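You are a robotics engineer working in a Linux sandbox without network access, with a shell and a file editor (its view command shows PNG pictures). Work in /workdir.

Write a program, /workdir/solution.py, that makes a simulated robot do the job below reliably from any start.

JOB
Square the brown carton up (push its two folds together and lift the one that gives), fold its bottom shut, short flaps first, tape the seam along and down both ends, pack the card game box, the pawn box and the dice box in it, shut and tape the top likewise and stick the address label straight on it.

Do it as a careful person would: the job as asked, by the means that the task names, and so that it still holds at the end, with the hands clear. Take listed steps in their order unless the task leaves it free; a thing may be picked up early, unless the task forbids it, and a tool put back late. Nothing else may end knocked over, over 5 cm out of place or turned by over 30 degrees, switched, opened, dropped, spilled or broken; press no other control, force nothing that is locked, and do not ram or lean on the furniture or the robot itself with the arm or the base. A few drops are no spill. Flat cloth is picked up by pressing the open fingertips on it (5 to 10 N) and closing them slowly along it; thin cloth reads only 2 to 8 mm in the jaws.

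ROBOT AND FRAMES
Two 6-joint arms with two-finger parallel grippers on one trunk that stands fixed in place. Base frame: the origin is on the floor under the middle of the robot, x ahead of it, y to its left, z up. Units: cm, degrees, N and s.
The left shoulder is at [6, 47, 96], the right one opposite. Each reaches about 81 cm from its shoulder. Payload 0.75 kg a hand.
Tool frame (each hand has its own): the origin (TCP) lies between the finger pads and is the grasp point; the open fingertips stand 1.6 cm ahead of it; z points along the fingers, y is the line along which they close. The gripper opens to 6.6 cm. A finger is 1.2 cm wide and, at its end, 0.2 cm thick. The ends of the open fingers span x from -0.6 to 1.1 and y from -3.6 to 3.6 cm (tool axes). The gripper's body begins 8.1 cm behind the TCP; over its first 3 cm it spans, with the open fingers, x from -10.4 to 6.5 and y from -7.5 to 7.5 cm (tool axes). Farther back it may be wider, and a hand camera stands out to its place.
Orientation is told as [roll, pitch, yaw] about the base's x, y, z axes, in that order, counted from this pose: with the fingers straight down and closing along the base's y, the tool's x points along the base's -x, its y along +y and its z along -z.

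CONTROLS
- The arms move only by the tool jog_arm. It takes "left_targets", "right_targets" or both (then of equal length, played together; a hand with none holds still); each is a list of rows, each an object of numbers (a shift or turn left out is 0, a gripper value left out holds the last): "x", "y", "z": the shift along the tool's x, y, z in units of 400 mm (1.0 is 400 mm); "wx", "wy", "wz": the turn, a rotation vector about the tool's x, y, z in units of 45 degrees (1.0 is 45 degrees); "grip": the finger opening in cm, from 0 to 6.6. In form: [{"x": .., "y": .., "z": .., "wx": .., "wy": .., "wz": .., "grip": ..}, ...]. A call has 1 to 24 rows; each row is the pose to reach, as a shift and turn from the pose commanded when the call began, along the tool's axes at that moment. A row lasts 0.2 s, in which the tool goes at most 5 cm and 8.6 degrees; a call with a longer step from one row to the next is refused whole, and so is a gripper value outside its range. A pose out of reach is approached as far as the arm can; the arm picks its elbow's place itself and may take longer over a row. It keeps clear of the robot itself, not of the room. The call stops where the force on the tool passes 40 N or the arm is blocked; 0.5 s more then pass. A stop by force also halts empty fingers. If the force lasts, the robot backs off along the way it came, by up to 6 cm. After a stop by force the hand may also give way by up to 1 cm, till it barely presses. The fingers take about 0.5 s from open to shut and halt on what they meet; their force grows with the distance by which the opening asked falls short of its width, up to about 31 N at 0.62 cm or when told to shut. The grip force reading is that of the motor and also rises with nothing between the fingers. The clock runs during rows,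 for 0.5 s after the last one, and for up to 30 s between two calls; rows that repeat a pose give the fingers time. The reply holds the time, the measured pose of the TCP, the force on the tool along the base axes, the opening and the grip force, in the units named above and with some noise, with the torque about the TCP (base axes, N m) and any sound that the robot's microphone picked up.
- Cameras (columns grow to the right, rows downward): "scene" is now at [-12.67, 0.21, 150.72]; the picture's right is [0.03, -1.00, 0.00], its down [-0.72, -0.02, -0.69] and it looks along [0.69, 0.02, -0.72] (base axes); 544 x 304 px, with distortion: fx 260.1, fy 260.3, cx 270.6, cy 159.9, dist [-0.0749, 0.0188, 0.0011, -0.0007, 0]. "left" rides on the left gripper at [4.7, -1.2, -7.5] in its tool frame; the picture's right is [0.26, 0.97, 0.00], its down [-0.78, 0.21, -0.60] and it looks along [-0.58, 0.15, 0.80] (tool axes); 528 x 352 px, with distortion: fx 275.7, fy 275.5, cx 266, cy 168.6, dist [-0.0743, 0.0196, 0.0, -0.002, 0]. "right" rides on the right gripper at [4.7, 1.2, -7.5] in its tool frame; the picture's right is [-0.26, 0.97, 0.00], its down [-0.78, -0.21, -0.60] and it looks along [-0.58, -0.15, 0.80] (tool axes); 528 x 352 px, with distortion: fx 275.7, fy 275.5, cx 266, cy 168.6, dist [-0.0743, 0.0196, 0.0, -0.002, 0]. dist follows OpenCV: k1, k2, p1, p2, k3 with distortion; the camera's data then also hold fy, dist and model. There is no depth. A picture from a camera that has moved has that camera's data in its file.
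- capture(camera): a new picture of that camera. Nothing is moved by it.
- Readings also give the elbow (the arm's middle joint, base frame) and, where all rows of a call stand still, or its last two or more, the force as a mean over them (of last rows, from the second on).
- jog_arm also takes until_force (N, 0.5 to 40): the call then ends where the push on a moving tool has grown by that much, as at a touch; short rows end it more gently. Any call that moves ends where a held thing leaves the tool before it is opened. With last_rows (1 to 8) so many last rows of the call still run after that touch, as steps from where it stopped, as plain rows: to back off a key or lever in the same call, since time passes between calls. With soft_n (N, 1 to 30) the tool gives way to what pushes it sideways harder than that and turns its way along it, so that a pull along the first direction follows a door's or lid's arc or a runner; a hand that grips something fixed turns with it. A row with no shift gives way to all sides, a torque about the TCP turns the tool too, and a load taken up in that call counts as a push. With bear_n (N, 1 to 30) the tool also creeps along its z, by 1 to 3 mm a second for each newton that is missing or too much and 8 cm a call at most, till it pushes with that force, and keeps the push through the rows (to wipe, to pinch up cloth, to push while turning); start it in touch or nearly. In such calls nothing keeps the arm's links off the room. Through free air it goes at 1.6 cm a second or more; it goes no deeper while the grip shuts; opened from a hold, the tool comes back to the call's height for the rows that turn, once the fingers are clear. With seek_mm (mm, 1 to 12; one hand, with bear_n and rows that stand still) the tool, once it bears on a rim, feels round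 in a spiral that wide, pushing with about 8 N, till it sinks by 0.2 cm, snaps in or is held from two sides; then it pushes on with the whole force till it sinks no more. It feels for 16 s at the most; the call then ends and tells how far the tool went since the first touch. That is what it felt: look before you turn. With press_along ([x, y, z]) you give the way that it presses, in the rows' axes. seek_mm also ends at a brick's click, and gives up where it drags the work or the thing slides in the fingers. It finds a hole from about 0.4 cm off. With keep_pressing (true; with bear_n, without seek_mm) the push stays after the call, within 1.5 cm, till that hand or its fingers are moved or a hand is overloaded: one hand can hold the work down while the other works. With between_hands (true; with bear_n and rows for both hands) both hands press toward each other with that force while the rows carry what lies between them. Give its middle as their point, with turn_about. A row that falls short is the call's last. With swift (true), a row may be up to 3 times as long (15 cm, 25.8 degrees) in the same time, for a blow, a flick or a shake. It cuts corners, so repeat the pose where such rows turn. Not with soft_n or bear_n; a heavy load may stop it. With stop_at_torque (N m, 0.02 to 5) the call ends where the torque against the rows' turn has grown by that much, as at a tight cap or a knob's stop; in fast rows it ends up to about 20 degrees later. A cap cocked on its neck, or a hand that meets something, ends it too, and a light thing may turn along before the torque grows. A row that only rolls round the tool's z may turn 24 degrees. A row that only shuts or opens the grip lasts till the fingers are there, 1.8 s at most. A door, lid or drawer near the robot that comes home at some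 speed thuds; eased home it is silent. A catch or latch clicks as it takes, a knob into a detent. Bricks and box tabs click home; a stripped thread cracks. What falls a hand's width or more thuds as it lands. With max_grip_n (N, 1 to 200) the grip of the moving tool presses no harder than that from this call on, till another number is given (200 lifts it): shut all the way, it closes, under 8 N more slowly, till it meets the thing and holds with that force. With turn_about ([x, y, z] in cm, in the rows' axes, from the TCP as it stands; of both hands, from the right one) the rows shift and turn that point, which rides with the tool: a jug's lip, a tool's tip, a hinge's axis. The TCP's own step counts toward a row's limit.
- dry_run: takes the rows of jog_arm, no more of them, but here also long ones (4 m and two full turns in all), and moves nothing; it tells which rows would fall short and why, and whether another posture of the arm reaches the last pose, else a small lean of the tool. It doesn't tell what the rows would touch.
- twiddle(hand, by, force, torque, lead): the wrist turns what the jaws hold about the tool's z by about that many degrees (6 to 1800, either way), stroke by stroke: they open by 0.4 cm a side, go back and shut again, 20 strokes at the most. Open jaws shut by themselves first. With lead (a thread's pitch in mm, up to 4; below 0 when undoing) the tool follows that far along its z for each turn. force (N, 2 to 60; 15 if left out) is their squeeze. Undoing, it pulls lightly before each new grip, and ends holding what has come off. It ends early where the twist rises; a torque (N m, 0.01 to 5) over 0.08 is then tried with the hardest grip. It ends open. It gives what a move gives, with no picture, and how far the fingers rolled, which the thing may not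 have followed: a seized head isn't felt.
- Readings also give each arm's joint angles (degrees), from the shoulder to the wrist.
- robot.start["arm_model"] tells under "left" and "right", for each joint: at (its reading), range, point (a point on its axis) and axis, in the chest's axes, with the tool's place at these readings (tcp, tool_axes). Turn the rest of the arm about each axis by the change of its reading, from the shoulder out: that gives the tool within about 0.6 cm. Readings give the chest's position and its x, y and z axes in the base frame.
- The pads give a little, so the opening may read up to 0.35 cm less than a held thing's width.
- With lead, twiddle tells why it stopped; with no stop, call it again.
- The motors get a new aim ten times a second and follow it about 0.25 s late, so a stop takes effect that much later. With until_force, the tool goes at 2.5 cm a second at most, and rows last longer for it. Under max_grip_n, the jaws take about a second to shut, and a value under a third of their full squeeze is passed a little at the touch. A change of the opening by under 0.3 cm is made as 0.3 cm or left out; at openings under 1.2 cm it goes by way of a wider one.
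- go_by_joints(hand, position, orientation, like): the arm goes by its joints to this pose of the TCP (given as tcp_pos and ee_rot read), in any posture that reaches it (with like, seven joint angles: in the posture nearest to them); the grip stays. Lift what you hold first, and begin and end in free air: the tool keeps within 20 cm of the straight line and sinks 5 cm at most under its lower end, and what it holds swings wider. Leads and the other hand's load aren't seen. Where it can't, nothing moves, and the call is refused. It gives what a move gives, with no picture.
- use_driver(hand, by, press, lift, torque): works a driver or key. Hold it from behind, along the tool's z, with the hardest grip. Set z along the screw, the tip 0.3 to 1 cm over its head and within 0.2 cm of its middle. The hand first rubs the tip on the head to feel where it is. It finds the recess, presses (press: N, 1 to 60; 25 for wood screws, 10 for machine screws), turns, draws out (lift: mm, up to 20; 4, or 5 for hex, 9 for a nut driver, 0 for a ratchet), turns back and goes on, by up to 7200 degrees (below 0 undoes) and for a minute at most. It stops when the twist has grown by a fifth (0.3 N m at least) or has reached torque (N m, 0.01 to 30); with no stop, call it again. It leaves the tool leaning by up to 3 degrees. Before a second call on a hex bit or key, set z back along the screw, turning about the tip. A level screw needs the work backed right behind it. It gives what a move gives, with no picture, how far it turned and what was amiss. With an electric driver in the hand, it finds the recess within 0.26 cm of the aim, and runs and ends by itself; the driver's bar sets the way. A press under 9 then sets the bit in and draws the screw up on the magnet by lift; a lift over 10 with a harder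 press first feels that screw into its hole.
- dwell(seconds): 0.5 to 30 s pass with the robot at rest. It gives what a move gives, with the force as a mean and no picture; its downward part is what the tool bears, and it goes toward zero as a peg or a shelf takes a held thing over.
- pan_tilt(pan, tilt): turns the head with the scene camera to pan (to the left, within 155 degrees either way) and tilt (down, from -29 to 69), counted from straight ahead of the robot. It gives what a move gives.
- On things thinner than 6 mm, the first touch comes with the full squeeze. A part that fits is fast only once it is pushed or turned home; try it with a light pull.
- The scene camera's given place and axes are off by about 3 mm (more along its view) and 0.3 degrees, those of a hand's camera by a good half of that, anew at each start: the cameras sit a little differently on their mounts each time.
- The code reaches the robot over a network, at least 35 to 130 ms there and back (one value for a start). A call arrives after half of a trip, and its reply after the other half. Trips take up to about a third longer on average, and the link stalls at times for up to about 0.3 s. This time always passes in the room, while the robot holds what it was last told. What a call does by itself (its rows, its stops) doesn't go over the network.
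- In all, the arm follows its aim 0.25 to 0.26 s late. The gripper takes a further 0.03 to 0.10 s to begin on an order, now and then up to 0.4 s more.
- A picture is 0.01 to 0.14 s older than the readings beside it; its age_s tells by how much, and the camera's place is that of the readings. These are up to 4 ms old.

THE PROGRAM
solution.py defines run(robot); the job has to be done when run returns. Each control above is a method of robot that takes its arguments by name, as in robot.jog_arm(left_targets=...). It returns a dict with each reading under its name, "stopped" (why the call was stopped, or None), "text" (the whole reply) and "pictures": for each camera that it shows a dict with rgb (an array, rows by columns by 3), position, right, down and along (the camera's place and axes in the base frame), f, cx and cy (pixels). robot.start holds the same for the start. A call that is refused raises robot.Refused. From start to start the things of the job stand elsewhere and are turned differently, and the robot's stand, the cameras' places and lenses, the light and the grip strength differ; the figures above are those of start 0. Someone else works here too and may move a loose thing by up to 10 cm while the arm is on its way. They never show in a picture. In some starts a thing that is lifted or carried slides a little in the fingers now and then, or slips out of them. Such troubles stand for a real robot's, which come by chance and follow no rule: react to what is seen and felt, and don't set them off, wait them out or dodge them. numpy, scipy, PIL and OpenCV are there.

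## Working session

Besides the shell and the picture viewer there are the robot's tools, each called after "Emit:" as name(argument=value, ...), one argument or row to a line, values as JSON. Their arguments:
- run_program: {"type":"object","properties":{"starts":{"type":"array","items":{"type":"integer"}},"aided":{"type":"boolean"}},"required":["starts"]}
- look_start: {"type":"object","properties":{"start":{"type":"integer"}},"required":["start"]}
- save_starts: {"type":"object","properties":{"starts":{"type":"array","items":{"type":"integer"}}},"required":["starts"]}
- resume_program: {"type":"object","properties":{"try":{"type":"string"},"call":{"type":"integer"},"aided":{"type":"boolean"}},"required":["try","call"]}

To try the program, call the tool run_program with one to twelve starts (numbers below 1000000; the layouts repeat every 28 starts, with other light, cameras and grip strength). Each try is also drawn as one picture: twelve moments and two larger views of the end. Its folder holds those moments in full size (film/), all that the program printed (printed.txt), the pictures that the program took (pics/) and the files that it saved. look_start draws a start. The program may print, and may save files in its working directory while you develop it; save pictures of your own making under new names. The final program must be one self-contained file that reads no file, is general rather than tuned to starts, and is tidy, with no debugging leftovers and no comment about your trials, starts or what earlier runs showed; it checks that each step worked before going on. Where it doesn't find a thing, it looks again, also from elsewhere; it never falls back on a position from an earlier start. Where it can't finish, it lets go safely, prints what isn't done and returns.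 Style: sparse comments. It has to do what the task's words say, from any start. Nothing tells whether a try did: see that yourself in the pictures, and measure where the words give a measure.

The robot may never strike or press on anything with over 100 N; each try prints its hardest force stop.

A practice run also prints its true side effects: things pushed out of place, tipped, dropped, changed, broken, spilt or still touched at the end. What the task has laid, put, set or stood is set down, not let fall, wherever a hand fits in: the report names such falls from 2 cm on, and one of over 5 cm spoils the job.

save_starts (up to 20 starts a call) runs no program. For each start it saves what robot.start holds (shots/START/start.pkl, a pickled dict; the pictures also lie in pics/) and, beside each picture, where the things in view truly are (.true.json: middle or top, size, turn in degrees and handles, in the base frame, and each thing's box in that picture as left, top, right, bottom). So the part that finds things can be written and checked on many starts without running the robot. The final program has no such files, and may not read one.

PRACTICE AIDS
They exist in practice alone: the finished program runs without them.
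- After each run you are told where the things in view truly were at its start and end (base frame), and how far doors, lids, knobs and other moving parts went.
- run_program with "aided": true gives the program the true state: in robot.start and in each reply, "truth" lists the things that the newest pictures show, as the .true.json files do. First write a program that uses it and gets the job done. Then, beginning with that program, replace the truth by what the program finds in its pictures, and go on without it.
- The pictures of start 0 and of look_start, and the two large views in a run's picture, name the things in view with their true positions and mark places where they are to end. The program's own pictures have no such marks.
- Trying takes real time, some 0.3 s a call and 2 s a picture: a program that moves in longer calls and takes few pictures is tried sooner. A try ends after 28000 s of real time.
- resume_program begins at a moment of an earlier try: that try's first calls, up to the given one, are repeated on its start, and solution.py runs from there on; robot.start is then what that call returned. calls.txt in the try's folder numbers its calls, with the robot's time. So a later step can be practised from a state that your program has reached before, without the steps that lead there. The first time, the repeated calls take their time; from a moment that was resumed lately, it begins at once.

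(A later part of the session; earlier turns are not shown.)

```bash
cd /workdir && cat src/30_board* src/35_sight* src/40_carton* src/45_tape*
```

```text
MAT = (18.4, 43.4)


def board_lines():
    """Points and tangents on the mat's 5 cm grid and, running clockwise, on its rim."""
    points, tangents, rim = [], [], []
    for axis in (0, 1):
        along = np.eye(3)[1 - axis]
        runs = np.arange(0.6 - MAT[1 - axis], MAT[1 - axis] - 0.5, 1.0)
        grid = [(c, 1, False) for c in range(-40, 41, 5) if abs(c) < MAT[axis] - 1]
        for place, way, edge in grid + [(s * MAT[axis], s * (1 - 2 * axis), True) for s in (-1, 1)]:
            points += [np.eye(3)[axis] * place + along * r for r in runs]
            tangents += [along * way] * len(runs)
            rim += [edge] * len(runs)
    return np.array(points), np.array(tangents), np.array(rim)


LINE_POINTS, LINE_TANGENTS, ON_RIM = board_lines()


def match_board(camera, board, reach):
    points = board @ LINE_POINTS
    uv, normal, rgb = camera.across(points, LINE_TANGENTS @ board.R.T, reach + 3)
    grey, sat = np.log(rgb.mean(2) + 8), saturation(rgb)

    def at(a, k):
        return a[:, 6 + k:a.shape[1] - 6 + k]

    ridge = at(grey, 0) - np.maximum(at(grey, -6) + at(grey, -4), at(grey, 6) + at(grey, 4)) / 2
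    ridge[(at(sat, 0) > 0.3) | (at(grey, 0) < np.log(45)) | (np.abs(at(grey, -6) - at(grey, 6)) > 0.12)] = 0
    edge = (at(rgb, 2) - at(rgb, -2))[..., 0] / 255
    edge[(at(sat, -6) > 0.3) | (at(grey, -6) < np.log(40)) | (at(rgb, 3)[..., 0] < 140)] = 0
    offset, height = peaks(np.where(ON_RIM[:, None], edge / 0.12, ridge / 0.03))
    found = height > 1
    return found, (uv + offset[:, None] * normal)[found], normal[found]


def fit_board(camera, board, place, x, spread, reaches):
    """Refines x so that the lines fit; place(x) gives the camera and the board."""
    for reach in reaches:
        found, seen, normal = match_board(*place(x), reach)

        def misses(x):
            moved, there = place(x)
            return np.r_[((moved.project(there @ LINE_POINTS[found]) - seen) * normal).sum(1), 2 * x / spread]

        fit = least_squares(misses, x, loss='cauchy', f_scale=max(reach / 6, 0.4), max_nfev=15)
        x = fit.x
    good = np.abs(fit.fun[:-len(x)]) < 0.5
    return x, int(good.sum()), fit.jac[:-len(x)][good]


def locate_camera(camera, board, slack):
    """The camera's true pose and its covariance from the board's lines, or None."""
    spread = np.repeat([slack, 0.25 * slack + 0.2], 3)
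    starts = [np.zeros(6)]
    if slack > 2:
        starts += [np.r_[2.3 * (np.array(s) * 2 - 1), 0, 0, 0] for s in np.ndindex(2, 2, 2)]
    reaches = (16, 9, 5, 3) if slack > 1 else (8, 4, 3)
    fits = [fit_board(camera, board, lambda x: (camera.at(camera.pose.nudged(x)), board), x, spread, reaches)
            for x in starts]
    x, count, J = max(fits, key=lambda fit: fit[1] - 20 * np.linalg.norm(fit[0][3:]))
    if count < 50 or np.abs(x / spread).max() > 4:
        return None
    return camera.pose.nudged(x), np.linalg.inv(J.T @ J / 0.5 ** 2 + np.diag(0.1 / spread ** 2))


def ground(camera, centre, half, step, z=TABLE):
    """The picture laid flat on a level: colours and points on a grid along the axes of centre."""
    a, b = np.meshgrid(*(np.arange(-h, h + 1e-6, step) for h in half), indexing='ij')
    points = centre @ np.stack([a, b, 0 * a], -1)
    points[..., 2] = z
    return camera.sample(points), points


def find_board(camera):
    """The board's pose: x away from the robot, y to the left along its length."""
    rgb, points = ground(camera, flat_pose(50, -10, 0), (60, 90), 1.0)
    grey = np.nan_to_num((saturation(rgb) < 0.22) & (rgb.mean(2) > 45)).astype(np.float32)
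    a, b = np.meshgrid(np.arange(-38, 39), np.arange(-56, 57), indexing='ij')
    best = (0, None)
    for yaw in range(-30, 31, 2):
        local = np.abs(np.stack([a, b, 0 * a], -1) @ turn(Z * yaw))
        out = np.maximum(local[..., 0] - MAT[0], local[..., 1] - MAT[1])
        shape = ((out < 0) & (out > -4)).astype(np.float32) - ((out > 0) & (out < 3))
        score = cv2.filter2D(grey, -1, shape, borderType=cv2.BORDER_CONSTANT)
        if score.max() > best[0]:
            best = (score.max(), (*points[np.unravel_index(score.argmax(), score.shape)][:2], yaw))
    if best[1] is None:
        return None
    x, count, _ = fit_board(camera, None, lambda x: (camera, flat_pose(*(best[1] + x))), np.zeros(3),
                            vec(3, 3, 3), (8, 4, 3))
    return flat_pose(*(best[1] + x)) if count > 50 else None


def likeness(camera, colour, grey):
    """For each pixel, from -1 to 1, whether it has this colour; grey is the mat's colour in this camera."""
    red, green, blue = np.moveaxis(np.log((cv2.GaussianBlur(camera.image, (0, 0), 0.5) + 10) / (grey + 10)), -1, 0)
    warm, yellow = red - green, green - blue
    lead = {'green': lambda: np.minimum(-warm - 0.14, yellow),
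            'blue': lambda: np.minimum(blue - red - 0.2, -2 * yellow - 0.08),
            'red': lambda: np.minimum(warm - 0.27, warm - 1.3 * yellow - 0.15),
            'brown': lambda: np.min([yellow + warm / 2 - 0.25, 2 * warm + 0.1, 1.3 * yellow + 0.35 - warm], 0),
            'white': lambda: np.minimum(green - 0.25, 0.75 - 3 * np.hypot(warm, yellow)) / 2}[colour]()
    return np.clip(lead / 0.12, -np.clip(camera.image.max(-1) / 15 - 0.8, 0.05, 1) if colour == 'brown' else -1, 1).astype(np.float32)


def parallelogram(corner, a, b):
    return np.array([corner, corner + a, corner + a + b, corner + b])


def box_faces(low, high):
    sides = np.diag(vec(*high) - low)
    return np.array([parallelogram(low + far * sides[k], sides[k - 1], sides[k - 2]) for k in range(3) for far in (0, 1)])


def in_view(eye, points, faces):
    """Which of the points no face hides."""
    a, b = faces[:, 1] - faces[:, 0], faces[:, 3] - faces[:, 0]
    frames = np.linalg.inv(np.stack([a, b, np.cross(a, b)], 1))
    start, rays = (eye - faces[:, :1]) @ frames, (points - eye) @ frames
    part = -start[..., 2] / (rays[..., 2] + 1e-9)
    hits = np.abs(start[..., :2] + part[..., None] * rays[..., :2] - 0.5).max(-1) < 0.495
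    return ~(hits & (part > 0) & ((1 - part) * np.linalg.norm(points - eye, axis=1) > 0.7)).any(0)


def climb(score, x, steps):
    """The values near x with the best score."""
    options = dict(initial_simplex=np.vstack([x, x + np.diag(steps)]), xatol=0.1, fatol=1.0, maxfev=45 * len(x))
    return minimize(lambda x: -score(x), x, method='Nelder-Mead', options=options).x


def search(score, guesses, steps, keep=4):
    best = max((climb(score, vec(*x), steps) for x in sorted(guesses, key=score)[-keep:]), key=score)
    return climb(score, climb(score, best, steps / 2), -steps / 5)


class Sight:
    """Judges how well a shape of one colour agrees with a picture.

    A shape is a set of four-sided faces and, for each of their edges, how plainly it should show."""
    FINE = 3

    def __init__(self, camera, evidence, hidden):
        self.camera = camera
        self.coarse = evidence * ~hidden
        self.evidence = cv2.resize(self.coarse, None, fx=self.FINE, fy=self.FINE)
        self.tones = cv2.GaussianBlur(np.log(camera.image + 25), (0, 0), 0.5)
        self.tones[hidden] = np.nan

    def cover(self, faces, margin=0):
        """The shape's silhouette and the evidence round it."""
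        uv, size = (self.camera.project(faces) + 0.5) * self.FINE - 0.5, np.array(self.evidence.shape[::-1])
        low = np.clip(uv.min((0, 1)).astype(int) - margin, 0, size - 1)
        high = np.clip(uv.max((0, 1)).astype(int) + margin + 2, low + 1, size)
        mask = np.zeros((high - low)[::-1], np.uint8)
        for face in np.round((uv - low) * 16).astype(np.int32):
            cv2.fillConvexPoly(mask, face, 1, shift=4)
        return mask, self.evidence[low[1]:high[1], low[0]:high[0]]

    def edges(self, faces, weights):
        """Length in pixels and strength, from 0 to 1, of the pieces of edge that are in view."""
        starts, runs = faces[weights > 0], (np.roll(faces, -1, 1) - faces)[weights > 0]
        points = (starts[:, None] + runs[:, None] * np.linspace(0.07, 0.93, 8)[:, None]).reshape(-1, 3)
        uv = self.camera.project(points)
        along = np.repeat(uv[7::8] - uv[::8], 8, 0) / 7
        length = np.linalg.norm(along, axis=1) + 1e-6
        normal = 0.8 * along[:, ::-1] * (1, -1) / length[:, None]
        step = np.linalg.norm(np.subtract(*self.camera.pixels([uv + normal, uv - normal], self.tones)), axis=1)
        shown = in_view(self.camera.pose.p, points, faces) & ~np.isnan(step)
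        return (length * np.repeat(weights[weights > 0], 8))[shown], step[shown] / (step[shown] + 0.3)

    def score(self, faces, weights):
        mask, evidence = self.cover(faces)
        length, strength = self.edges(faces, weights)
        return cv2.mean(evidence, mask)[0] * cv2.countNonZero(mask) / self.FINE ** 2 + 2.5 * length @ (strength - 0.15)

    def quality(self, faces):
        """How much more of the colour there is inside the shape than just outside, less for what doesn't show."""
        centimetre = self.FINE * self.camera.f[0] / np.linalg.norm(faces.mean((0, 1)) - self.camera.pose.p)
        mask, evidence = self.cover(faces, int(1.5 * centimetre))
        away = cv2.distanceTransform(1 - mask, cv2.DIST_L2, 3) / centimetre
        inside, outside = (evidence[part & (np.abs(evidence) > 0.3)] > 0 for part in (mask > 0, (away > 0.5) & (away < 1.4)))
        if not len(inside) or not len(outside):
            return 0.0
        shown = (evidence[mask > 0] != 0).mean() * np.isfinite(self.camera.sample(faces)).mean()
        return inside.mean() - outside.mean() - (1 - shown) ** 2

    def patches(self, board, z, size, count=4):
        """Where, on this level over the board, the colour is most like a patch of this size."""
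        points = ground(self.camera, board, np.add(MAT, 12), 0.5, z)[1]
        colour = np.nan_to_num(self.camera.sample(points, self.coarse)).clip(0)
        response = cv2.GaussianBlur(colour, (0, 0), 0.7 * size) - cv2.GaussianBlur(colour, (0, 0), 1.4 * size)
        tops = (response == cv2.dilate(response, np.ones((11, 11)))) & (response > 0.08)
        return points[tops][np.argsort(-response[tops])[:count]]


LONG, WIDE, HIGH, FLAP, CARD = 22.0, 16.0, 10.0, 8.0, 0.4
FAR_END, NEAR_END, LEFT_SIDE, RIGHT_SIDE = range(4)
ENDS, LONG_SIDES = (FAR_END, NEAR_END), (LEFT_SIDE, RIGHT_SIDE)
LYING = np.array([[0.0, 0, 1], [1, 0, 0], [0, 1, 0]])


class Carton:
    """Its frame lies in the middle of the tube: x along the seam, z toward the end that is worked on."""

    def __init__(self, pose, angle=90.0, flaps=(0, 0, 0, 0), sealed=False):
        self.pose, self.angle, self.flaps, self.sealed = pose, angle, vec(*flaps), sealed

    @classmethod
    def lying(cls, base, angle):
        """Lying on a long wall; the base frame is under the middle of that wall, with x along the tube."""
        return cls(base @ Pose((0, -WIDE / 2 * cosd(angle), CARD + WIDE / 2 * sind(angle)), LYING), angle)

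    @classmethod
    def standing(cls, x, y, yaw, angle, flaps=(0, 0, 0, 0), sealed=False):
        return cls(flat_pose(x, y, yaw, TABLE + HIGH / 2 + 0.05 + (CARD / 2 if sealed else FLAP)), angle, flaps, sealed)

    @property
    def upright(self):
        return self.pose.R[2, 2] > 0.7

    @property
    def base(self):
        return self.pose @ Carton.lying(Pose(), self.angle).pose.inv()

    @property
    def rim(self):
        return self.pose @ Pose(Z * HIGH / 2)

    def other_end(self):
        return Carton(self.pose @ Pose(R=turn(180 * X)), 180 - self.angle)

    def wall(self, side):
        """Middle of the wall's inner face, half its length, its direction and its outward normal."""
        slant, sign = vec(-cosd(self.angle), sind(self.angle), 0), 1 - 2 * (side % 2)
        if side >= LEFT_SIDE:
            return sign * slant * WIDE / 2, LONG / 2, X, sign * Y
        return sign * X * LONG / 2, WIDE / 2, slant, sign * np.cross(slant, Z)

    def flap(self, side, angle, end=1):
        """Middle of the flap's hinge, the way to its free edge and its outward normal."""
        middle, _, _, normal = self.wall(side)
        hinge = middle + normal * CARD / 2 + end * Z * (HIGH / 2 + (0.04 if side >= LEFT_SIDE else -0.3))
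        return hinge, end * Z * cosd(angle) - normal * sind(angle), normal * cosd(angle) + end * Z * sind(angle)

    def shape(self):
        faces, weights = [], []
        for side, angle in enumerate(self.flaps):
            (_, half, along, normal), (hinge, way, _) = self.wall(side), self.flap(side, angle)
            span, corner = along * (2 * half + CARD), hinge - along * (half + CARD / 2)
            foot = -Z * (hinge[2] + HIGH / 2 + (CARD / 2 if self.sealed else FLAP))
            covered = side < LEFT_SIDE and min(self.flaps[2:]) > 70
            faces += [parallelogram(corner + normal * CARD / 4, span, foot), parallelogram(corner, span, way * FLAP)]
            weights += [(min(abs(angle) / 30, 1), 0.5, 1, 0.5), vec(0, 0.6, side < LEFT_SIDE or angle < 84, 0.6) * (not covered)]
        return self.pose @ np.array(faces), np.array(weights)

    def block(self):
        x, y = LONG / 2 + CARD + WIDE / 2 * abs(cosd(self.angle)), CARD + WIDE / 2 * sind(self.angle)
        below, above = CARD if self.sealed else FLAP, max(CARD, FLAP * cosd(self.flaps).max())
        return Block(self.pose, (-x, -y, -HIGH / 2 - below), (x, y, HIGH / 2 + above))


# The gun's frame: the origin in the roller, x from the handle to the roller, y toward the roll.
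GUN_TILT, GUN_PIVOT = 45, vec(-19.3, 3.35, 0)
GUN_OUTLINE = np.array([(x, y, z) for x, y in ((1, -1), (0, 3), (-7, 10), (-14, 10), (-12, 0.5)) for z in (-2.9, 2.7)]
                       + [(-29.5, 3.35, 0)])
WALL_ROLL, TOP_ROLL = 12.6, 1.5


def gun_grip(tilt):
    """The tool in the gun's frame once the gun has swung by this angle in the fingers."""
    return tip((-18.7, 3.35, -1.7), turn(180 * Z) @ DOWN).turned(-tilt * Y, vec(-18.7, 0, -1.3))


GUN_GRIP = gun_grip(GUN_TILT)


def tipped(gun, angle):
    """The tool's pose when it has raised the lying gun about its nose by this angle."""
    return gun.turned(gun.R @ Y * angle, gun @ vec(1.0, -0.5, -2.9)) @ gun_grip(angle)


def gun_at(x, z, slope, y=0.0):
    """The gun in the frame on the carton's top, whose x runs along the seam away from the robot."""
    axes = np.column_stack([vec(cosd(slope), 0, -sind(slope)), vec(sind(slope), 0, cosd(slope)), -Y])
    return Pose((x, y, z), axes)


class Strip:
    """Lays tape with the held gun; the rip of the roll tells that it sticks."""

    def __init__(self, body, top, stuck):
        self.body, self.arm, self.top, self.stuck = body, body.right, top, stuck
        self.skew = self.slide = self.aside = self.lean = 0.0
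        self.force = 4.5

    def held(self, skew):
        return GUN_GRIP.turned(-Z * skew, GUN_PIVOT).shifted(-X * self.slide)

    def roller(self, skew=None):
        return (self.top.inv() @ self.arm.pose @ self.held(self.skew if skew is None else skew).inv()).p

    def go(self, x, z, slope, push=np.zeros(3), speed=4):
        self.arm.contact = self.held(self.skew).inv().p
        pose = self.top @ gun_at(x, z, slope, self.aside + self.lean) @ self.held(self.skew)
        self.body.move(self.arm, pose, speed=speed, push={self.arm: self.top.R @ push})
        P('~', np.round(self.roller(), 1), f'e{slope:.0f} f{np.linalg.norm(push):.1f} sk{self.skew:.0f} sl{self.slide:.1f} y{self.aside:.1f}{self.lean:+.1f}', f'w{self.arm.opening}', SPY.last.get('heard', '')) #dev

    @staticmethod
    def place(face, along):
        """Where the roller stands on this face, the gun's slope there, and the face's normal."""
        if face == 'top':
            return along, TOP_ROLL, 73 + 0.7 * along, Z
        return (WALL_ROLL, along, 95, X) if face == 'far' else (-WALL_ROLL, along, 24, -X)

    def hover(self, face, along, gap, speed=4):
        x, z, slope, normal = self.place(face, along)
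        self.skew = self.lean = 0.0
        self.go(x + gap * normal[0], z + gap * normal[2], slope, speed=speed)

    def press(self, face, along, force):
        """Rolls there under this force, and learns from the touch how the gun has given way in the fingers."""
        x, z, slope, normal = self.place(face, along)
        self.go(x, z, slope, -force * normal)
        if face == 'far':
            self.skew = min(np.arange(-3, 16, 0.25), key=lambda skew: abs(self.roller(skew)[0] - x))
        else:
            self.slide = np.clip(self.slide + (self.roller() - (x, 0, z)) @ normal, -2, 2)
        self.lean = np.clip(self.lean + 0.6 * (self.aside - self.roller()[1]), -0.6, 0.6)

    def land(self, face, along):
        self.hover(face, along, 0.6)
        self.body.settle(self.arm)
        self.press(face, along, 3)
        self.press(face, along, self.force)

    def bear_down(self, face, along):
        for force in np.arange(self.force, 8.1, 0.8):
            if force > self.force:
                self.press(face, along, force)
            if self.body.heard('rip'):
                self.force = min(max(self.force, force + 0.5 * (force > self.force)), 7.0)
                return True
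        return False

    def stick(self, face, behind, along):
        """Rolls on to this place; where no tape comes, tries again to either side."""
        if behind != along:
            self.body.heard('rip')
            self.press(face, along, self.force)
        if self.bear_down(face, along):
            return True
        middle = self.aside
        for shift in (0.8, -0.8) if self.stuck[face] else (0.8, -0.8, 1.7, -1.7):
            self.hover(face, along, 1.0)
            self.aside = middle + shift
            self.hover(face, behind, 1.0)
            self.land(face, behind)
            if behind != along:
                self.body.heard('rip')
                self.press(face, along, self.force)
            if self.bear_down(face, along):
                self.aside += 0.2 * np.sign(shift)
                return True
        self.hover(face, along, 1.0)
        self.aside = middle
        self.land(face, along)
        return False

    def run(self, face, stations, halfway=None):
        """Tapes one face and notes the stations at which tape came."""
        self.body.heard('rip')
        self.land(face, stations[0])
        for k, along in enumerate(stations):
            if along in self.stuck[face] or along == stations[-1]:
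                self.press(face, along, self.force)
            elif self.stick(face, stations[max(k - 1, 0)], along):
                self.stuck[face].add(along)
            if k == 2 and halfway:
                halfway()
        P(face, f'{len(self.stuck[face])}/{len(stations) - 1} f{self.force:.1f} sk{self.skew:.0f} sl{self.slide:.1f} y{self.aside:.1f}') #dev
        self.hover(face, stations[-1], 1.2)

    def leave(self):
        """Takes the gun from wherever it is to the carton's right."""
        gun = self.top.inv() @ self.arm.goal @ GUN_GRIP.inv()
        out = gun.shifted(X * np.sign(gun.p[0]) * 2 * (gun.p[2] < 1 and abs(gun.p[0]) > 11))
        up = out.shifted(Z * max(0, 4 - gun.p[2]))
        self.body.move(self.arm, *(self.top @ pose @ GUN_GRIP for pose in (out, up, gun_at(0.7 * gun.p[0], 6, 75, -22))), speed=12)
```

```bash
cd /workdir && cat src/50_station* src/90_dev*
```

```text
BOXES = {'card game box': vec(9.0, 5.6, 2.2), 'pawn box': vec(7.0, 5.2, 3.0), 'dice box': vec(5.8, 4.0, 2.0)}
COLOURS = {'tape gun': 'blue', 'label': 'white', 'card game box': 'green', 'pawn box': 'blue', 'dice box': 'red',
           'carton': 'brown'}
# For each rigid thing: how high its frame lies over the board, and its corners in that frame.
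BOUNDS = {'tape gun': (2.9, (-29.5, -1.2, -2.9), (1.2, 11.4, 2.7)), 'label': (7.5, (-5.7, -3.8, -0.05), (5.7, 3.8, 0)),
          **{name: (0, size * (-0.5, -0.5, 0), size * (0.5, 0.5, 1)) for name, size in BOXES.items()}}


def coloured_shape(name):
    """Faces and edge weights of the part of a thing that has its colour: of the gun, the handle and the hub."""
    if name != 'tape gun':
        return box_faces(*BOUNDS[name][1:]), np.full((6, 4), 0.25 if name == 'label' else 0.5)
    hub = [vec(-10.5, 6, 2.6) + 3.7 * np.array([0 * X, *(heading(a + b) for b in (0, 22.5, 45))]) for a in range(0, 360, 45)]
    return np.vstack([box_faces((-29.5, 2.1, -1.6), (-16.5, 4.6, 1.6)), hub]), np.array([[0.5] * 4] * 6 + [[0, 1, 1, 0]] * 8)


class Station(Body):
    """Finds the things on the board and keeps track of them."""

    def look(self, arm, slack=0.7, learn=True):
        """A picture of this hand's camera, placed by the board's lines where they show."""
        camera = self.picture(arm.name).at(arm.camera_pose())
        found = locate_camera(camera, self.board, slack)
        if found is None:
            return camera
        if learn:
            arm.learn(*found)
        expected = np.diag(np.repeat([0.6 * slack, 0.3 * slack], 3) ** 2)
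        change = expected @ np.linalg.solve(expected + found[1], found[0].minus(arm.camera_pose()))
        return camera.at(arm.camera_pose().nudged(change))

    def park(self, *arms):
        for arm in arms:
            pose = Pose((24, 52 * arm.side, 108), DOWN)
            if np.linalg.norm(pose.p - arm.goal.p) > 2:
                self.reach(arm, pose)

    def views(self, arms):
        """Pictures of the board, from the head and then from the hands that are free to move."""
        self.park(*arms)
        yield self.picture('scene')
        yield self.picture('scene')
        for arm in arms:
            for y in (28, 8) if arm is self.left else (-42, -18):
                self.reach(arm, Pose((30, y, 112), DOWN), grip=6.6)
                yield self.look(arm)
            self.park(arm)

    def get_bearings(self):
        for arm in self.arms:
            self.jump(arm, arm.solve(Pose((30, 38 * arm.side, 108), DOWN), arm.joints)[0])
        self.park(*self.arms)
        for pan, tilt in ((-12, 50), (0, 45), (-25, 55)):
            self.take(self.robot.pan_tilt(pan=pan, tilt=tilt))
            self.backdrop = self.picture('scene')
            self.board = find_board(self.backdrop)
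            if self.board:
                break
        else:
            raise Failed('the packing board was not found')
        self.things['leaflet'] = Block(self.board, (24, -60, 0), (60, 60, 26))
        views = {self.right: [((40, -42, 100), (0, 20, 0)), ((45, -30, 97), (20, 0, 90)), ((40, -18, 99), (10, -5, -50))],
                 self.left: [((36, 22, 100), (-10, 20, 0)), ((45, 22, 99), (-5, 0, -90)), ((40, 16, 99), (-25, 0, 40))]}
        for k in range(3):
            self.drive({arm: [Pose(poses[k][0], from_rpy(poses[k][1]))] for arm, poses in views.items()}, spin=40)
            for arm in views:
                self.look(arm, slack=(3, 1.5, 1.5)[k])
        for arm in views:
            if np.sqrt(np.diag(arm.doubt)[:6]).max() > 1.5:
                raise Failed(f'the {arm.name} camera could not be placed on the board')

    def hidden(self, camera):
        """The pixels that the robot may cover."""
        solids = []
        for arm in self.arms:
            if camera.name == arm.name:
                solids += [arm.pose @ finger_points(arm.opening, side, 0.15) for side in (-1, 1)]
            elif camera.name == 'scene':
                points, radii = arm.hull(arm.joints + arm.errors[:6])
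                solids += [arm.pose @ HAND, *(arm.pose @ finger_points(arm.opening, side, 0.5) for side in (-1, 1))]
                solids += [middle + 5 * np.vstack([camera.pose.R.T, -camera.pose.R.T]) for middle in points[radii > 0]]
        return camera.covered(solids)

    def sight(self, camera, name):
        mat = self.board @ (np.random.default_rng(0).uniform(-1, 1, (3000, 3)) * (*MAT, 0))
        colours = np.nan_to_num(camera.sample(mat))
        colours = colours[(saturation(colours) < 0.3) & (colours.min(1) > 40)]
        grey = np.median(colours, 0) if len(colours) > 20 else np.full(3, 110.0)
        evidence = likeness(camera, COLOURS[name], grey)
        if name == 'carton' and camera.name == 'scene':
            # Wood is brown too, so beside the mat only what has changed counts.
            change = cv2.GaussianBlur(np.log((camera.image + 10) / (self.backdrop.image + 10)), (0, 0), 0.7)
            change = np.linalg.norm(change - np.median(change, (0, 1)), axis=-1)
            wood = likeness(self.backdrop, 'brown', grey) > -0.5
            wood &= ~camera.covered([Block(self.board, (-MAT[0], -MAT[1], 0), (*MAT, 0)).points()])
            evidence[wood] = np.minimum(evidence, np.clip(4 * change - 0.8, -0.5, 0.5))[wood]
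        if name == 'carton' and 'tape gun' in self.things:
            evidence[camera.covered([Block(self.things['tape gun'].pose, (-16, 0, -2.9), (-5, 12, 2.7)).points()])] *= 0.1
        if name == 'pawn box' and 'tape gun' in self.things:
            parts = np.split(self.things['tape gun'].pose @ coloured_shape('tape gun')[0].reshape(-1, 3), [24])
            evidence[cv2.dilate(camera.covered(parts).astype(np.uint8), np.ones((5, 5))) > 0] = -1
        return Sight(camera, evidence, self.hidden(camera))

    def note(self, name, pose):
        self.things[name] = Block(pose, *BOUNDS[name][1:])
        if name == 'label':
            self.things['feeder'] = Block(pose, (-3.4, -6, -7.5), (8.6, 6, 0))

    def locate(self, camera, name, near=None):
        """The pose of a thing that lies level, near a given one or anywhere on the board; None if it doesn't show."""
        sight, (faces, weights) = self.sight(camera, name), coloured_shape(name)
        if near:
            faces, weights, z = faces[:6], weights[:6], near.p[2]
            groups = [[(*near.p[:2], near.yaw + yaw) for yaw in (range(-90, 90, 15) if name in BOXES else [0])]]
        else:
            middle, z = faces[:6].mean((0, 1)), TABLE + BOUNDS[name][0]
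            groups = [[(*(p - turn(Z * yaw) @ middle)[:2], yaw) for yaw in range(-90, 270 if name == 'tape gun' else 90, 15)]
                      for p in sight.patches(self.board, z + middle[2], np.ptp(faces[:6], axis=(0, 1))[:2].mean())]
        fits = [flat_pose(*search(lambda x: sight.score(flat_pose(*x, z) @ faces, weights), guesses, vec(0.7, 0.7, 7)), z)
                for guesses in groups]
        if name == 'label' and not near:
            # Unlike a patch of sun, the label has the black front of its feeder under it.
            fits = [pose for pose in fits if camera.sample(pose @ np.linspace((-3.4, -3, -5), (-3.4, 3, -5), 9)).mean() < 55]
        pose = max(fits, key=lambda pose: sight.quality(pose @ faces), default=None)
        self.seen = (sight.quality(pose @ faces), sight, (pose @ faces, weights)) if pose else (0, sight, None) #dev
        return pose if pose and sight.quality(pose @ faces) > (0.55 if near else 0.8 if name == 'label' else 0.65) else None

    def find(self, name, arms=None, camera=None):
        """Looks whether the thing is still where it was, and else for its new place."""
        was = self.things[name].pose if name in self.things else None
        for camera in itertools.chain([camera] if camera else [], self.views(self.arms if arms is None else arms)):
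            pose = was and self.locate(camera, name, was)
            if pose and np.linalg.norm(pose.p - was.p) < 1.2:
                return
            pose = self.locate(camera, name)
            TP(self, name, pose) #dev
            if pose:
                return self.note(name, pose)
        raise Failed(f'the {name} was not found')

    def lookout(self, arm, target, axes, then=()):
        """Brings the hand, turned about as the axes are, to where its camera has the target in full view."""
        poses = []
        for tilt, distance in itertools.product((10, 0, -15, 25), (22, 27)):
            upright = aim(-Z, axes[:, 1]) @ turn(-Y * tilt)
            poses.append(tip(target, upright, arm.eye @ (distance * Z)))
        costs = [self.effort(arm, [pose, *then[:1]]) + k for k, pose in enumerate(poses)]
        self.reach(arm, poses[np.argmin(costs)], then, grip=6.6)

    def confirm(self, arm, name):
        """The exact pose of a thing that this hand's camera has to see about where it was."""
        was, middle = self.things[name].pose, coloured_shape(name)[0][:6].mean((0, 1))
        pose = self.locate(self.look(arm), name, was)
        TP(self, name, pose) #dev
        if pose:
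            self.note(name, pose)
        if not pose or np.linalg.norm(pose @ middle - was @ middle) > 2 or abs(pose.minus(was)[2]) > 20:
            raise Failed(f'the {name} has moved')
        return pose

    def expect(self, carton, *maybe):
        """Notes how the carton should be now, and how else it may be if the step has failed."""
        self.carton, self.maybe, self.things['carton'] = carton, maybe, carton.block()
        return carton

    def locate_carton(self, camera, like, sides=()):
        """Score and state of a carton that lies or stands as the given one does; fits the flaps of these sides."""
        sight, flaps = self.sight(camera, 'carton'), like.flaps.copy()
        frame, steps = like.pose if like.upright else like.base, vec(1, 1, 4, 5)
        play = 2.4 if like.sealed or min(flaps[:2]) > 55 else 65
        expected = vec(*frame.p[:2], frame.yaw, like.angle)

        def made(x):
            if like.upright:
                return Carton.standing(*x[:3], np.clip(x[3], 90 - play, 90 + play), flaps, like.sealed)
            return Carton.lying(flat_pose(*x[:3]), np.clip(x[3], 2, 135))

        def score(x):
            surprise = np.tanh(np.r_[(x - expected) / steps / 3, (flaps - like.flaps) / 40]) ** 2
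            return sight.score(*made(x).shape()) - 25 * surprise.sum()

        def flap_score(side, angle):
            flaps[side] = angle
            return score(x)

        x = search(score, expected + np.array(list(itertools.product((-1.2, 0, 1.2), repeat=4))) * steps, steps)
        if sight.quality(made(x).shape()[0]) < 0.75 or np.abs((x - expected) / steps).max() > 2:
            angles = {like.angle, 90 - play * 0.6, 90 + play * 0.6} if like.upright else (4, 30, 55, 80)
            guesses = [(*(self.board @ vec(a, b, 0))[:2], frame.yaw + yaw, angle) for a in range(-16, 13, 4)
                       for b in range(-20, 25, 4) for yaw in range(-45, 46, 15) for angle in angles]
            x = max(x, search(score, guesses, 2 * steps), key=score)
        for side in 2 * sides:
            flaps[side] = max(range(-9, 112 if side in ENDS else 91, 3), key=lambda angle: flap_score(side, angle))
            x = climb(score, x, steps / 2)
        self.seen = sight.quality(made(x).shape()[0]), sight, made(x).shape() #dev
        return (score(x), made(x)) if sight.quality(made(x).shape()[0]) > 0.5 else (-np.inf, None)

    def see_carton(self, sides=(), arms=None):
        self.things['carton'] = self.carton.block()
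        for camera in self.views(self.arms if arms is None else arms):
            fits = [self.locate_carton(camera, like, sides) for like in (self.carton, *self.maybe)]
            carton = max(fits, key=lambda fit: fit[0])[1]
            if self.maybe: P('  scores', [round(f[0], 0) for f in fits]); self.locate_carton(camera, carton or self.carton) #dev
            carton = TS(self, carton, carton or self.carton, sides) #dev
            if carton:
                return self.expect(carton)
        raise Failed('the carton was not found')

    def contents(self):
        """The boxes that the right hand's camera sees in the open carton."""
        arm, top = self.right, self.carton.rim.shifted(FLAP * Z)
        poses = [top @ Pose(R=turn(Z * way)) @ tip((-5, 0, 15), pointing(0, 112), arm.eye.p) for way in (0, 180)]
        self.reach(arm, min(poses, key=lambda pose: self.effort(arm, [pose])), grip=6.6)
        camera = self.picture(arm.name).at(arm.camera_pose())
        inside = camera.covered([Block(self.carton.pose, (-10, -7.5, 0), (10, 7.5, 0)).points()])
        counts = {name: (self.sight(camera, name).coarse[inside] > 0.5).sum() for name in BOXES}
        P('  contents', *counts.values()) #dev
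        return [name for name in BOXES if counts[name] > 250]

    def watch_carton(self, sides=(), slack=1.2):
        """Looks at the carton past the hands, which stay where they are; it has to be about as expected."""
        seen = self.locate_carton(self.picture('scene'), self.carton, sides)[1]
        seen = TS(self, seen, self.carton, sides) #dev
        miss = (seen or self.carton).pose.minus(self.carton.pose)
        if np.linalg.norm(miss[3:]) > slack or abs(miss[2]) > 5 * slack:
            raise Failed('the carton has moved')
        return seen or self.carton

    def survey(self):
        camera = next(self.views(self.arms))
        for name in BOUNDS:
            self.find(name, camera=camera)
        self.expect(Carton.lying(self.board, 2))
        self.see_carton()

    def spot(self, azimuth, y=-17):
        """Where the carton can stand, turned this way, nearest to where the hands work best."""
        others = [block.points(4) for name, block in self.things.items() if name in (*BOUNDS, 'feeder')]

        def cost(pose):
            room = Carton(pose).block().distance(np.vstack([*others, np.zeros(3)])).min()
            overhang = max(0, -10.5 - (self.board.inv() @ pose.p)[0])
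            return np.hypot(1.5 * (pose.p[0] - 43), pose.p[1] - y) + 5 * max(0, 2.5 - room) + 5 * overhang

        return min((flat_pose(a, b, azimuth) for a in range(39, 50) for b in range(y - 8, y + 11)), key=cost)


import pickle, os, sys, time
np.set_printoptions(linewidth=200, suppress=True, precision=2)


class Spy:
    """Dev only: counts calls, logs replies and snapshots the job before each call."""
    def __init__(s, robot, n=0):
        s.r, s.n, s.job, s.snaps, s.log, s.start, s.Refused, s.truth, s.pics = robot, n, None, {}, [], robot.start, robot.Refused, {}, {}
        s.note(robot.start); s.cases = []
    def note(s, r):
        s.fresh = {t['name']: t for t in r.get('truth', [])}; s.truth.update(s.fresh)
    def snap(s):
        if s.job is not None:
            d = {k: v for k, v in s.job.__dict__.items() if k not in ('robot', 'arms', 'planned') and k != 'seen' and not isinstance(v, Camera)}
            s.snaps[s.n] = pickle.dumps(pack(d))
    def __getattr__(s, name):
        def call(**kw):
            s.snap(); r = getattr(s.r, name)(**kw); s.n += 1; s.note(r)
            e = {k: v for k, v in r.items() if k not in ('pictures', 'text', 'truth')}
            e.update(n=s.n, call=name, kw={k: v for k, v in kw.items() if 'targets' not in k}, truth=dict(s.fresh), fn=[f.name for f in __import__('traceback').extract_stack()[-6:-1]])
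            if r.get('stopped'): P('STOPPED', name, r['stopped'])
            for line in r.get('text', '').split('\n')[:0 if r.get('heard') == 'rip' else 99]:
                if 'sound' in line or 'heard' in line: P('SOUND', line)
            for c, p in r.get('pictures', {}).items(): s.pics[s.n] = (c, p)
            s.log.append(e); s.last = r
            return r
        return call


def pack(o):
    if isinstance(o, dict): return {k: pack(v) for k, v in o.items()}
    if type(o) in (list, tuple): return type(o)(pack(v) for v in o)
    if type(o).__name__ in CLASSES: return {'__class__': type(o).__name__, **pack(o.__dict__)}
    return o
def unpack(o):
    if isinstance(o, dict) and '__class__' in o:
        c = globals()[o['__class__']]; x = c.__new__(c); x.__dict__.update({k: unpack(v) for k, v in o.items() if k != '__class__'}); return x
    if isinstance(o, dict): return {k: unpack(v) for k, v in o.items()}
    if type(o) in (list, tuple): return type(o)(unpack(v) for v in o)
    return o
CLASSES = [k for k, v in list(globals().items()) if isinstance(v, type) and v.__module__ == __name__]
LINES = []
HELP = False
PATIENCE = 99
def P(*a):
    LINES.append(f'[{SPY.n}] ' + ' '.join(str(np.round(x, 2)) if isinstance(x, (np.ndarray, float)) else str(x) for x in a))
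def print(*a): P('PRINT', *a)
def T(*names):
    for k, t in SPY.truth.items():
        if any(n in k for n in names): P('  T' if k in SPY.fresh else '  t(old)', k.replace('brown carton', 'bc'), *[f'{a}={t[a]}' for a in ('centre', 'yaw', 'tilt', 'now', 'axis') if a in t])
def ANG():
    f = {k[13:]: t['now'] for k, t in SPY.fresh.items() if 'now' in t}
    w = [v if 'back' not in k else 180 - v for k, v in f.items() if 'wall' in k]
    P('  wall', round(w[0], 1) if w else None, *[e + ' ' + ' '.join(f"{s[0]}={f[f'{s} {e} flap']:.0f}" for s in ('left', 'right', 'front', 'back') if f'{s} {e} flap' in f) for e in ('bottom', 'top')])
def Q(*arms):
    for a in arms: P(a.name, 'q', a.joints)
def S(*arms):
    for a in arms: P(a.name[0], 'tip', np.round(a.pose @ (1.6 * Z), 1), 'miss', np.round(a.pose.minus(a.goal), 1), 'F', a.force, 'w', a.opening)


def run(robot):
    global SPY
    t0 = time.time()
    SPY = Spy(robot, RESUME[1] if RESUME else 0)
    if RESUME:
        old = pickle.load(open(f'/workdir/runs/{RESUME[0]}/dev.pkl', 'rb'))
        job = Job.__new__(Job); job.__dict__.update(unpack(pickle.loads(old['snaps'][RESUME[1]]))); job.robot = SPY; job.__dict__.setdefault('sounds', '')
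        for a in (job.left, job.right):
            for k, v in dict(cargo=np.zeros((0, 3)), adrift=False, held=None, trail=[], squeeze=0).items(): a.__dict__.setdefault(k, v)
        job.arms = (job.left, job.right); job.__dict__.setdefault('maybe', ())
        if 'backdrop' in old: job.backdrop = unpack(old['backdrop'])
        SPY.snaps = {k: v for k, v in old['snaps'].items() if k <= RESUME[1]}
        for e in old['log']:
            if e['n'] <= RESUME[1]:
                SPY.truth.update(e['truth']); SPY.log.append(e)
                if sum('brown carton ' in k for k in e['truth']) > 5: SPY.seen = e['truth']
    else:
        job = Job(SPY)
    SPY.job = job
    try:
        experiment(job)
    except Exception:
        import traceback; P(traceback.format_exc())
    SPY.snap()
    pickle.dump(dict(snaps=SPY.snaps, log=SPY.log, pics=SPY.pics, cases=SPY.cases, backdrop=pack(getattr(job, 'backdrop', None))), open('dev.pkl', 'wb'))
    P('real time', time.time() - t0)
    open('log.txt', 'w').write('\n'.join(LINES) + '\n')


SIDES = ('left', 'right', 'back', 'front')
def true_carton(job, like=None, fresh=None):
    f = {k[13:]: t for k, t in (fresh or SPY.fresh).items() if k.startswith('brown carton ') and 'now' in t}
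    old = {k[13:]: t for k, t in SPY.truth.items() if k.startswith('brown carton ') and 'now' in t}
    w = [t['now'] if 'back' not in k else 180 - t['now'] for k, t in [*f.items(), *old.items()] if 'wall' in k]
    c = Carton(Pose(), w[0]); a, b = [], []
    if 'brown carton' in (fresh or SPY.fresh): f['front wall'] = dict((fresh or SPY.fresh)['brown carton'])
    for k, t in f.items():
        side = SIDES.index(k.split()[0])
        if 'wall' in k: m, _, _, n = c.wall(side); a.append(m + 0.2 * n); b.append(t['centre'])
        else:
            h, d, _ = c.flap(side, t['now'], 1 if 'top' in k else -1); a += [h, h + 4 * d]; b += [t['pivot'], t['centre']]
    a, b = np.array(a), np.array(b)
    assert len(a) > 3
    R = Rotation.align_vectors(b - b.mean(0), a - a.mean(0))[0].as_matrix()
    w_ = W(job) @ Pose(b.mean(0) - R @ a.mean(0), R); p, R = w_.p, w_.R
    sx, sz = max(itertools.product((1, -1), (1, -1)), key=lambda s: np.trace(like.pose.R.T @ R @ np.diag([s[0], s[0] * s[1], 3 * s[1]])))
    names = SIDES[:2][::sx] + SIDES[2:][::sx * sz]
    flaps = [{**old, **f}.get(f"{n} {'top' if sz > 0 else 'bottom'} flap", {}).get('now', np.nan) for n in names]
    return Carton(Pose(p, R @ np.diag([sx, sx * sz, sz])), w[0] if sz > 0 else 180 - w[0], np.where(np.isnan(flaps), like.flaps, flaps), like.sealed)
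def true_offset(job):
    t = SPY.truth['packing board']['centre']
    return np.r_[job.board.p[:2] - t[:2], 0]
def W(job):
    t = SPY.truth['packing board']
    return job.board @ flat_pose(*t['centre'][:2], job.board.yaw + wrap(t['yaw'] + 90 - job.board.yaw, 180)).inv()
def CS(c): return f'{np.round(c.pose.p, 1)} yaw {c.pose.yaw:.1f} ' + (f'z {c.pose.R[:, 2]} ' if c.pose.R[2, 2] < 0.9997 else '') + f'th {c.angle:.1f} {np.round(c.flaps)}'
def TC(job, look=True):
    if look: job.picture('scene')
    if not SPY.fresh: return job.carton
    try: c = true_carton(job, job.carton); P('  C', CS(c)); return c
    except Exception: P('  C?')
def true_box(job, name):
    t = SPY.truth[name]; return W(job) @ flat_pose(*t['centre'][:2], t['yaw'] + 90)
def true_gun(job):
    t = next((t for k, t in SPY.truth.items() if 'tape gun' in k), None)
    K = W(job) @ flat_pose(*t['centre'][:2], t['yaw'], 78.8) if t else job.board @ flat_pose(-0.5, -31.6, 10.4, 2.9)
    return K @ Pose((14.15, -5.1, 0))
def GT(j):
    j.picture('scene'); j.picture('right')
    for k, t in SPY.fresh.items():
        if 'tape gun' in k: P('  G', np.round(GUN_GRIP @ (j.right.pose.inv() @ (t['centre'] + true_offset(j))) - (-14.15, 5.1, 0), 1), j.right.opening)
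def true_pose(j, name):
    if name == 'tape gun': return true_gun(j)
    p = true_box(j, 'address label' if name == 'label' else name); return p
def TP(j, name, pose):
    full = next((k for k in SPY.truth if name in k and 'feeder' not in k), None)
    if not pose: return P('  see', name, f'NONE q{j.seen[0]:.2f}')
    if not full: return P('  see', name, pose.p[:2], round(pose.yaw), f'q{j.seen[0]:.2f}')
    d = pose.minus(true_pose(j, name)); P('  see', name, f'q{j.seen[0]:.2f} err', np.round(d[3:5], 1), round(wrap(d[2], 180)), '' if full in SPY.fresh else '(old)')
def TROUBLE(j):
    import traceback; P('   at', *[f.name for f in traceback.extract_tb(sys.exc_info()[2])][1:]); j.picture('scene'); SPY.troubles = SPY.__dict__.get('troubles', 0) + 1
    if SPY.troubles > PATIENCE: raise RuntimeError('enough')
def TS(j, c, like, sides):
    SPY.cases.append((SPY.n, pack(like), sides))
    try:
        t = true_carton(j, like); d = (c or like).pose.minus(t.pose); e = f'err {np.round(d[3:5], 1)} {d[2]:.1f} th{(c or like).angle - t.angle:+.0f} {np.round((c or like).flaps - t.flaps)}'
    except Exception: e = ''
    P('  see', c and CS(c), f'q{j.seen[0]:.2f}', e)
    if e and HELP and (not c or np.abs(d[3:5]).max() > 1 or abs(d[2]) > 4 or np.abs(c.flaps - t.flaps).max() > 20): P('  TRUTH USED', CS(t)); return t
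    return c
def draw(seen, size=330, evidence=False):
    q, sight, shape = seen; cam = sight.camera
    if not shape: return cv2.resize(cam.image.astype(np.uint8), (size, size))
    uv = cam.project(shape[0]); c = (uv.max((0, 1)) + uv.min((0, 1))) / 2; k = size / (np.ptp(uv, axis=(0, 1)).max() * 1.25 + 10)
    im = cam.image
    if evidence: im = im * 0.4 + (cv2.resize(sight.evidence, im.shape[1::-1])[..., None] + 1) * 75
    im = cv2.warpAffine(im, np.c_[np.eye(2) * k, size / 2 - k * c], (size, size), flags=cv2.INTER_CUBIC).clip(0, 255).astype(np.uint8)
    for f, w in zip(*shape):
        for i in range(4):
            pts = np.linspace(f[i], f[(i + 1) % 4], 14)
            for p in cam.project(pts)[in_view(cam.pose.p, pts, shape[0]) & (w[i] > 0)]: cv2.circle(im, tuple(np.round((p - c) * k + size / 2).astype(int).tolist()), 1, (0, 255, 255), -1)
    cv2.putText(im, f'{q:.2f}', (3, 14), 0, 0.5, (255, 255, 0), 1); return im
def sheet(tiles, cols=5, name='/workdir/tmp/m.png'):
    tiles = tiles + [0 * tiles[0]] * (-len(tiles) % cols)
    cv2.imwrite(name, np.vstack([np.hstack(tiles[i:i + cols]) for i in range(0, len(tiles), cols)])[..., ::-1])
```

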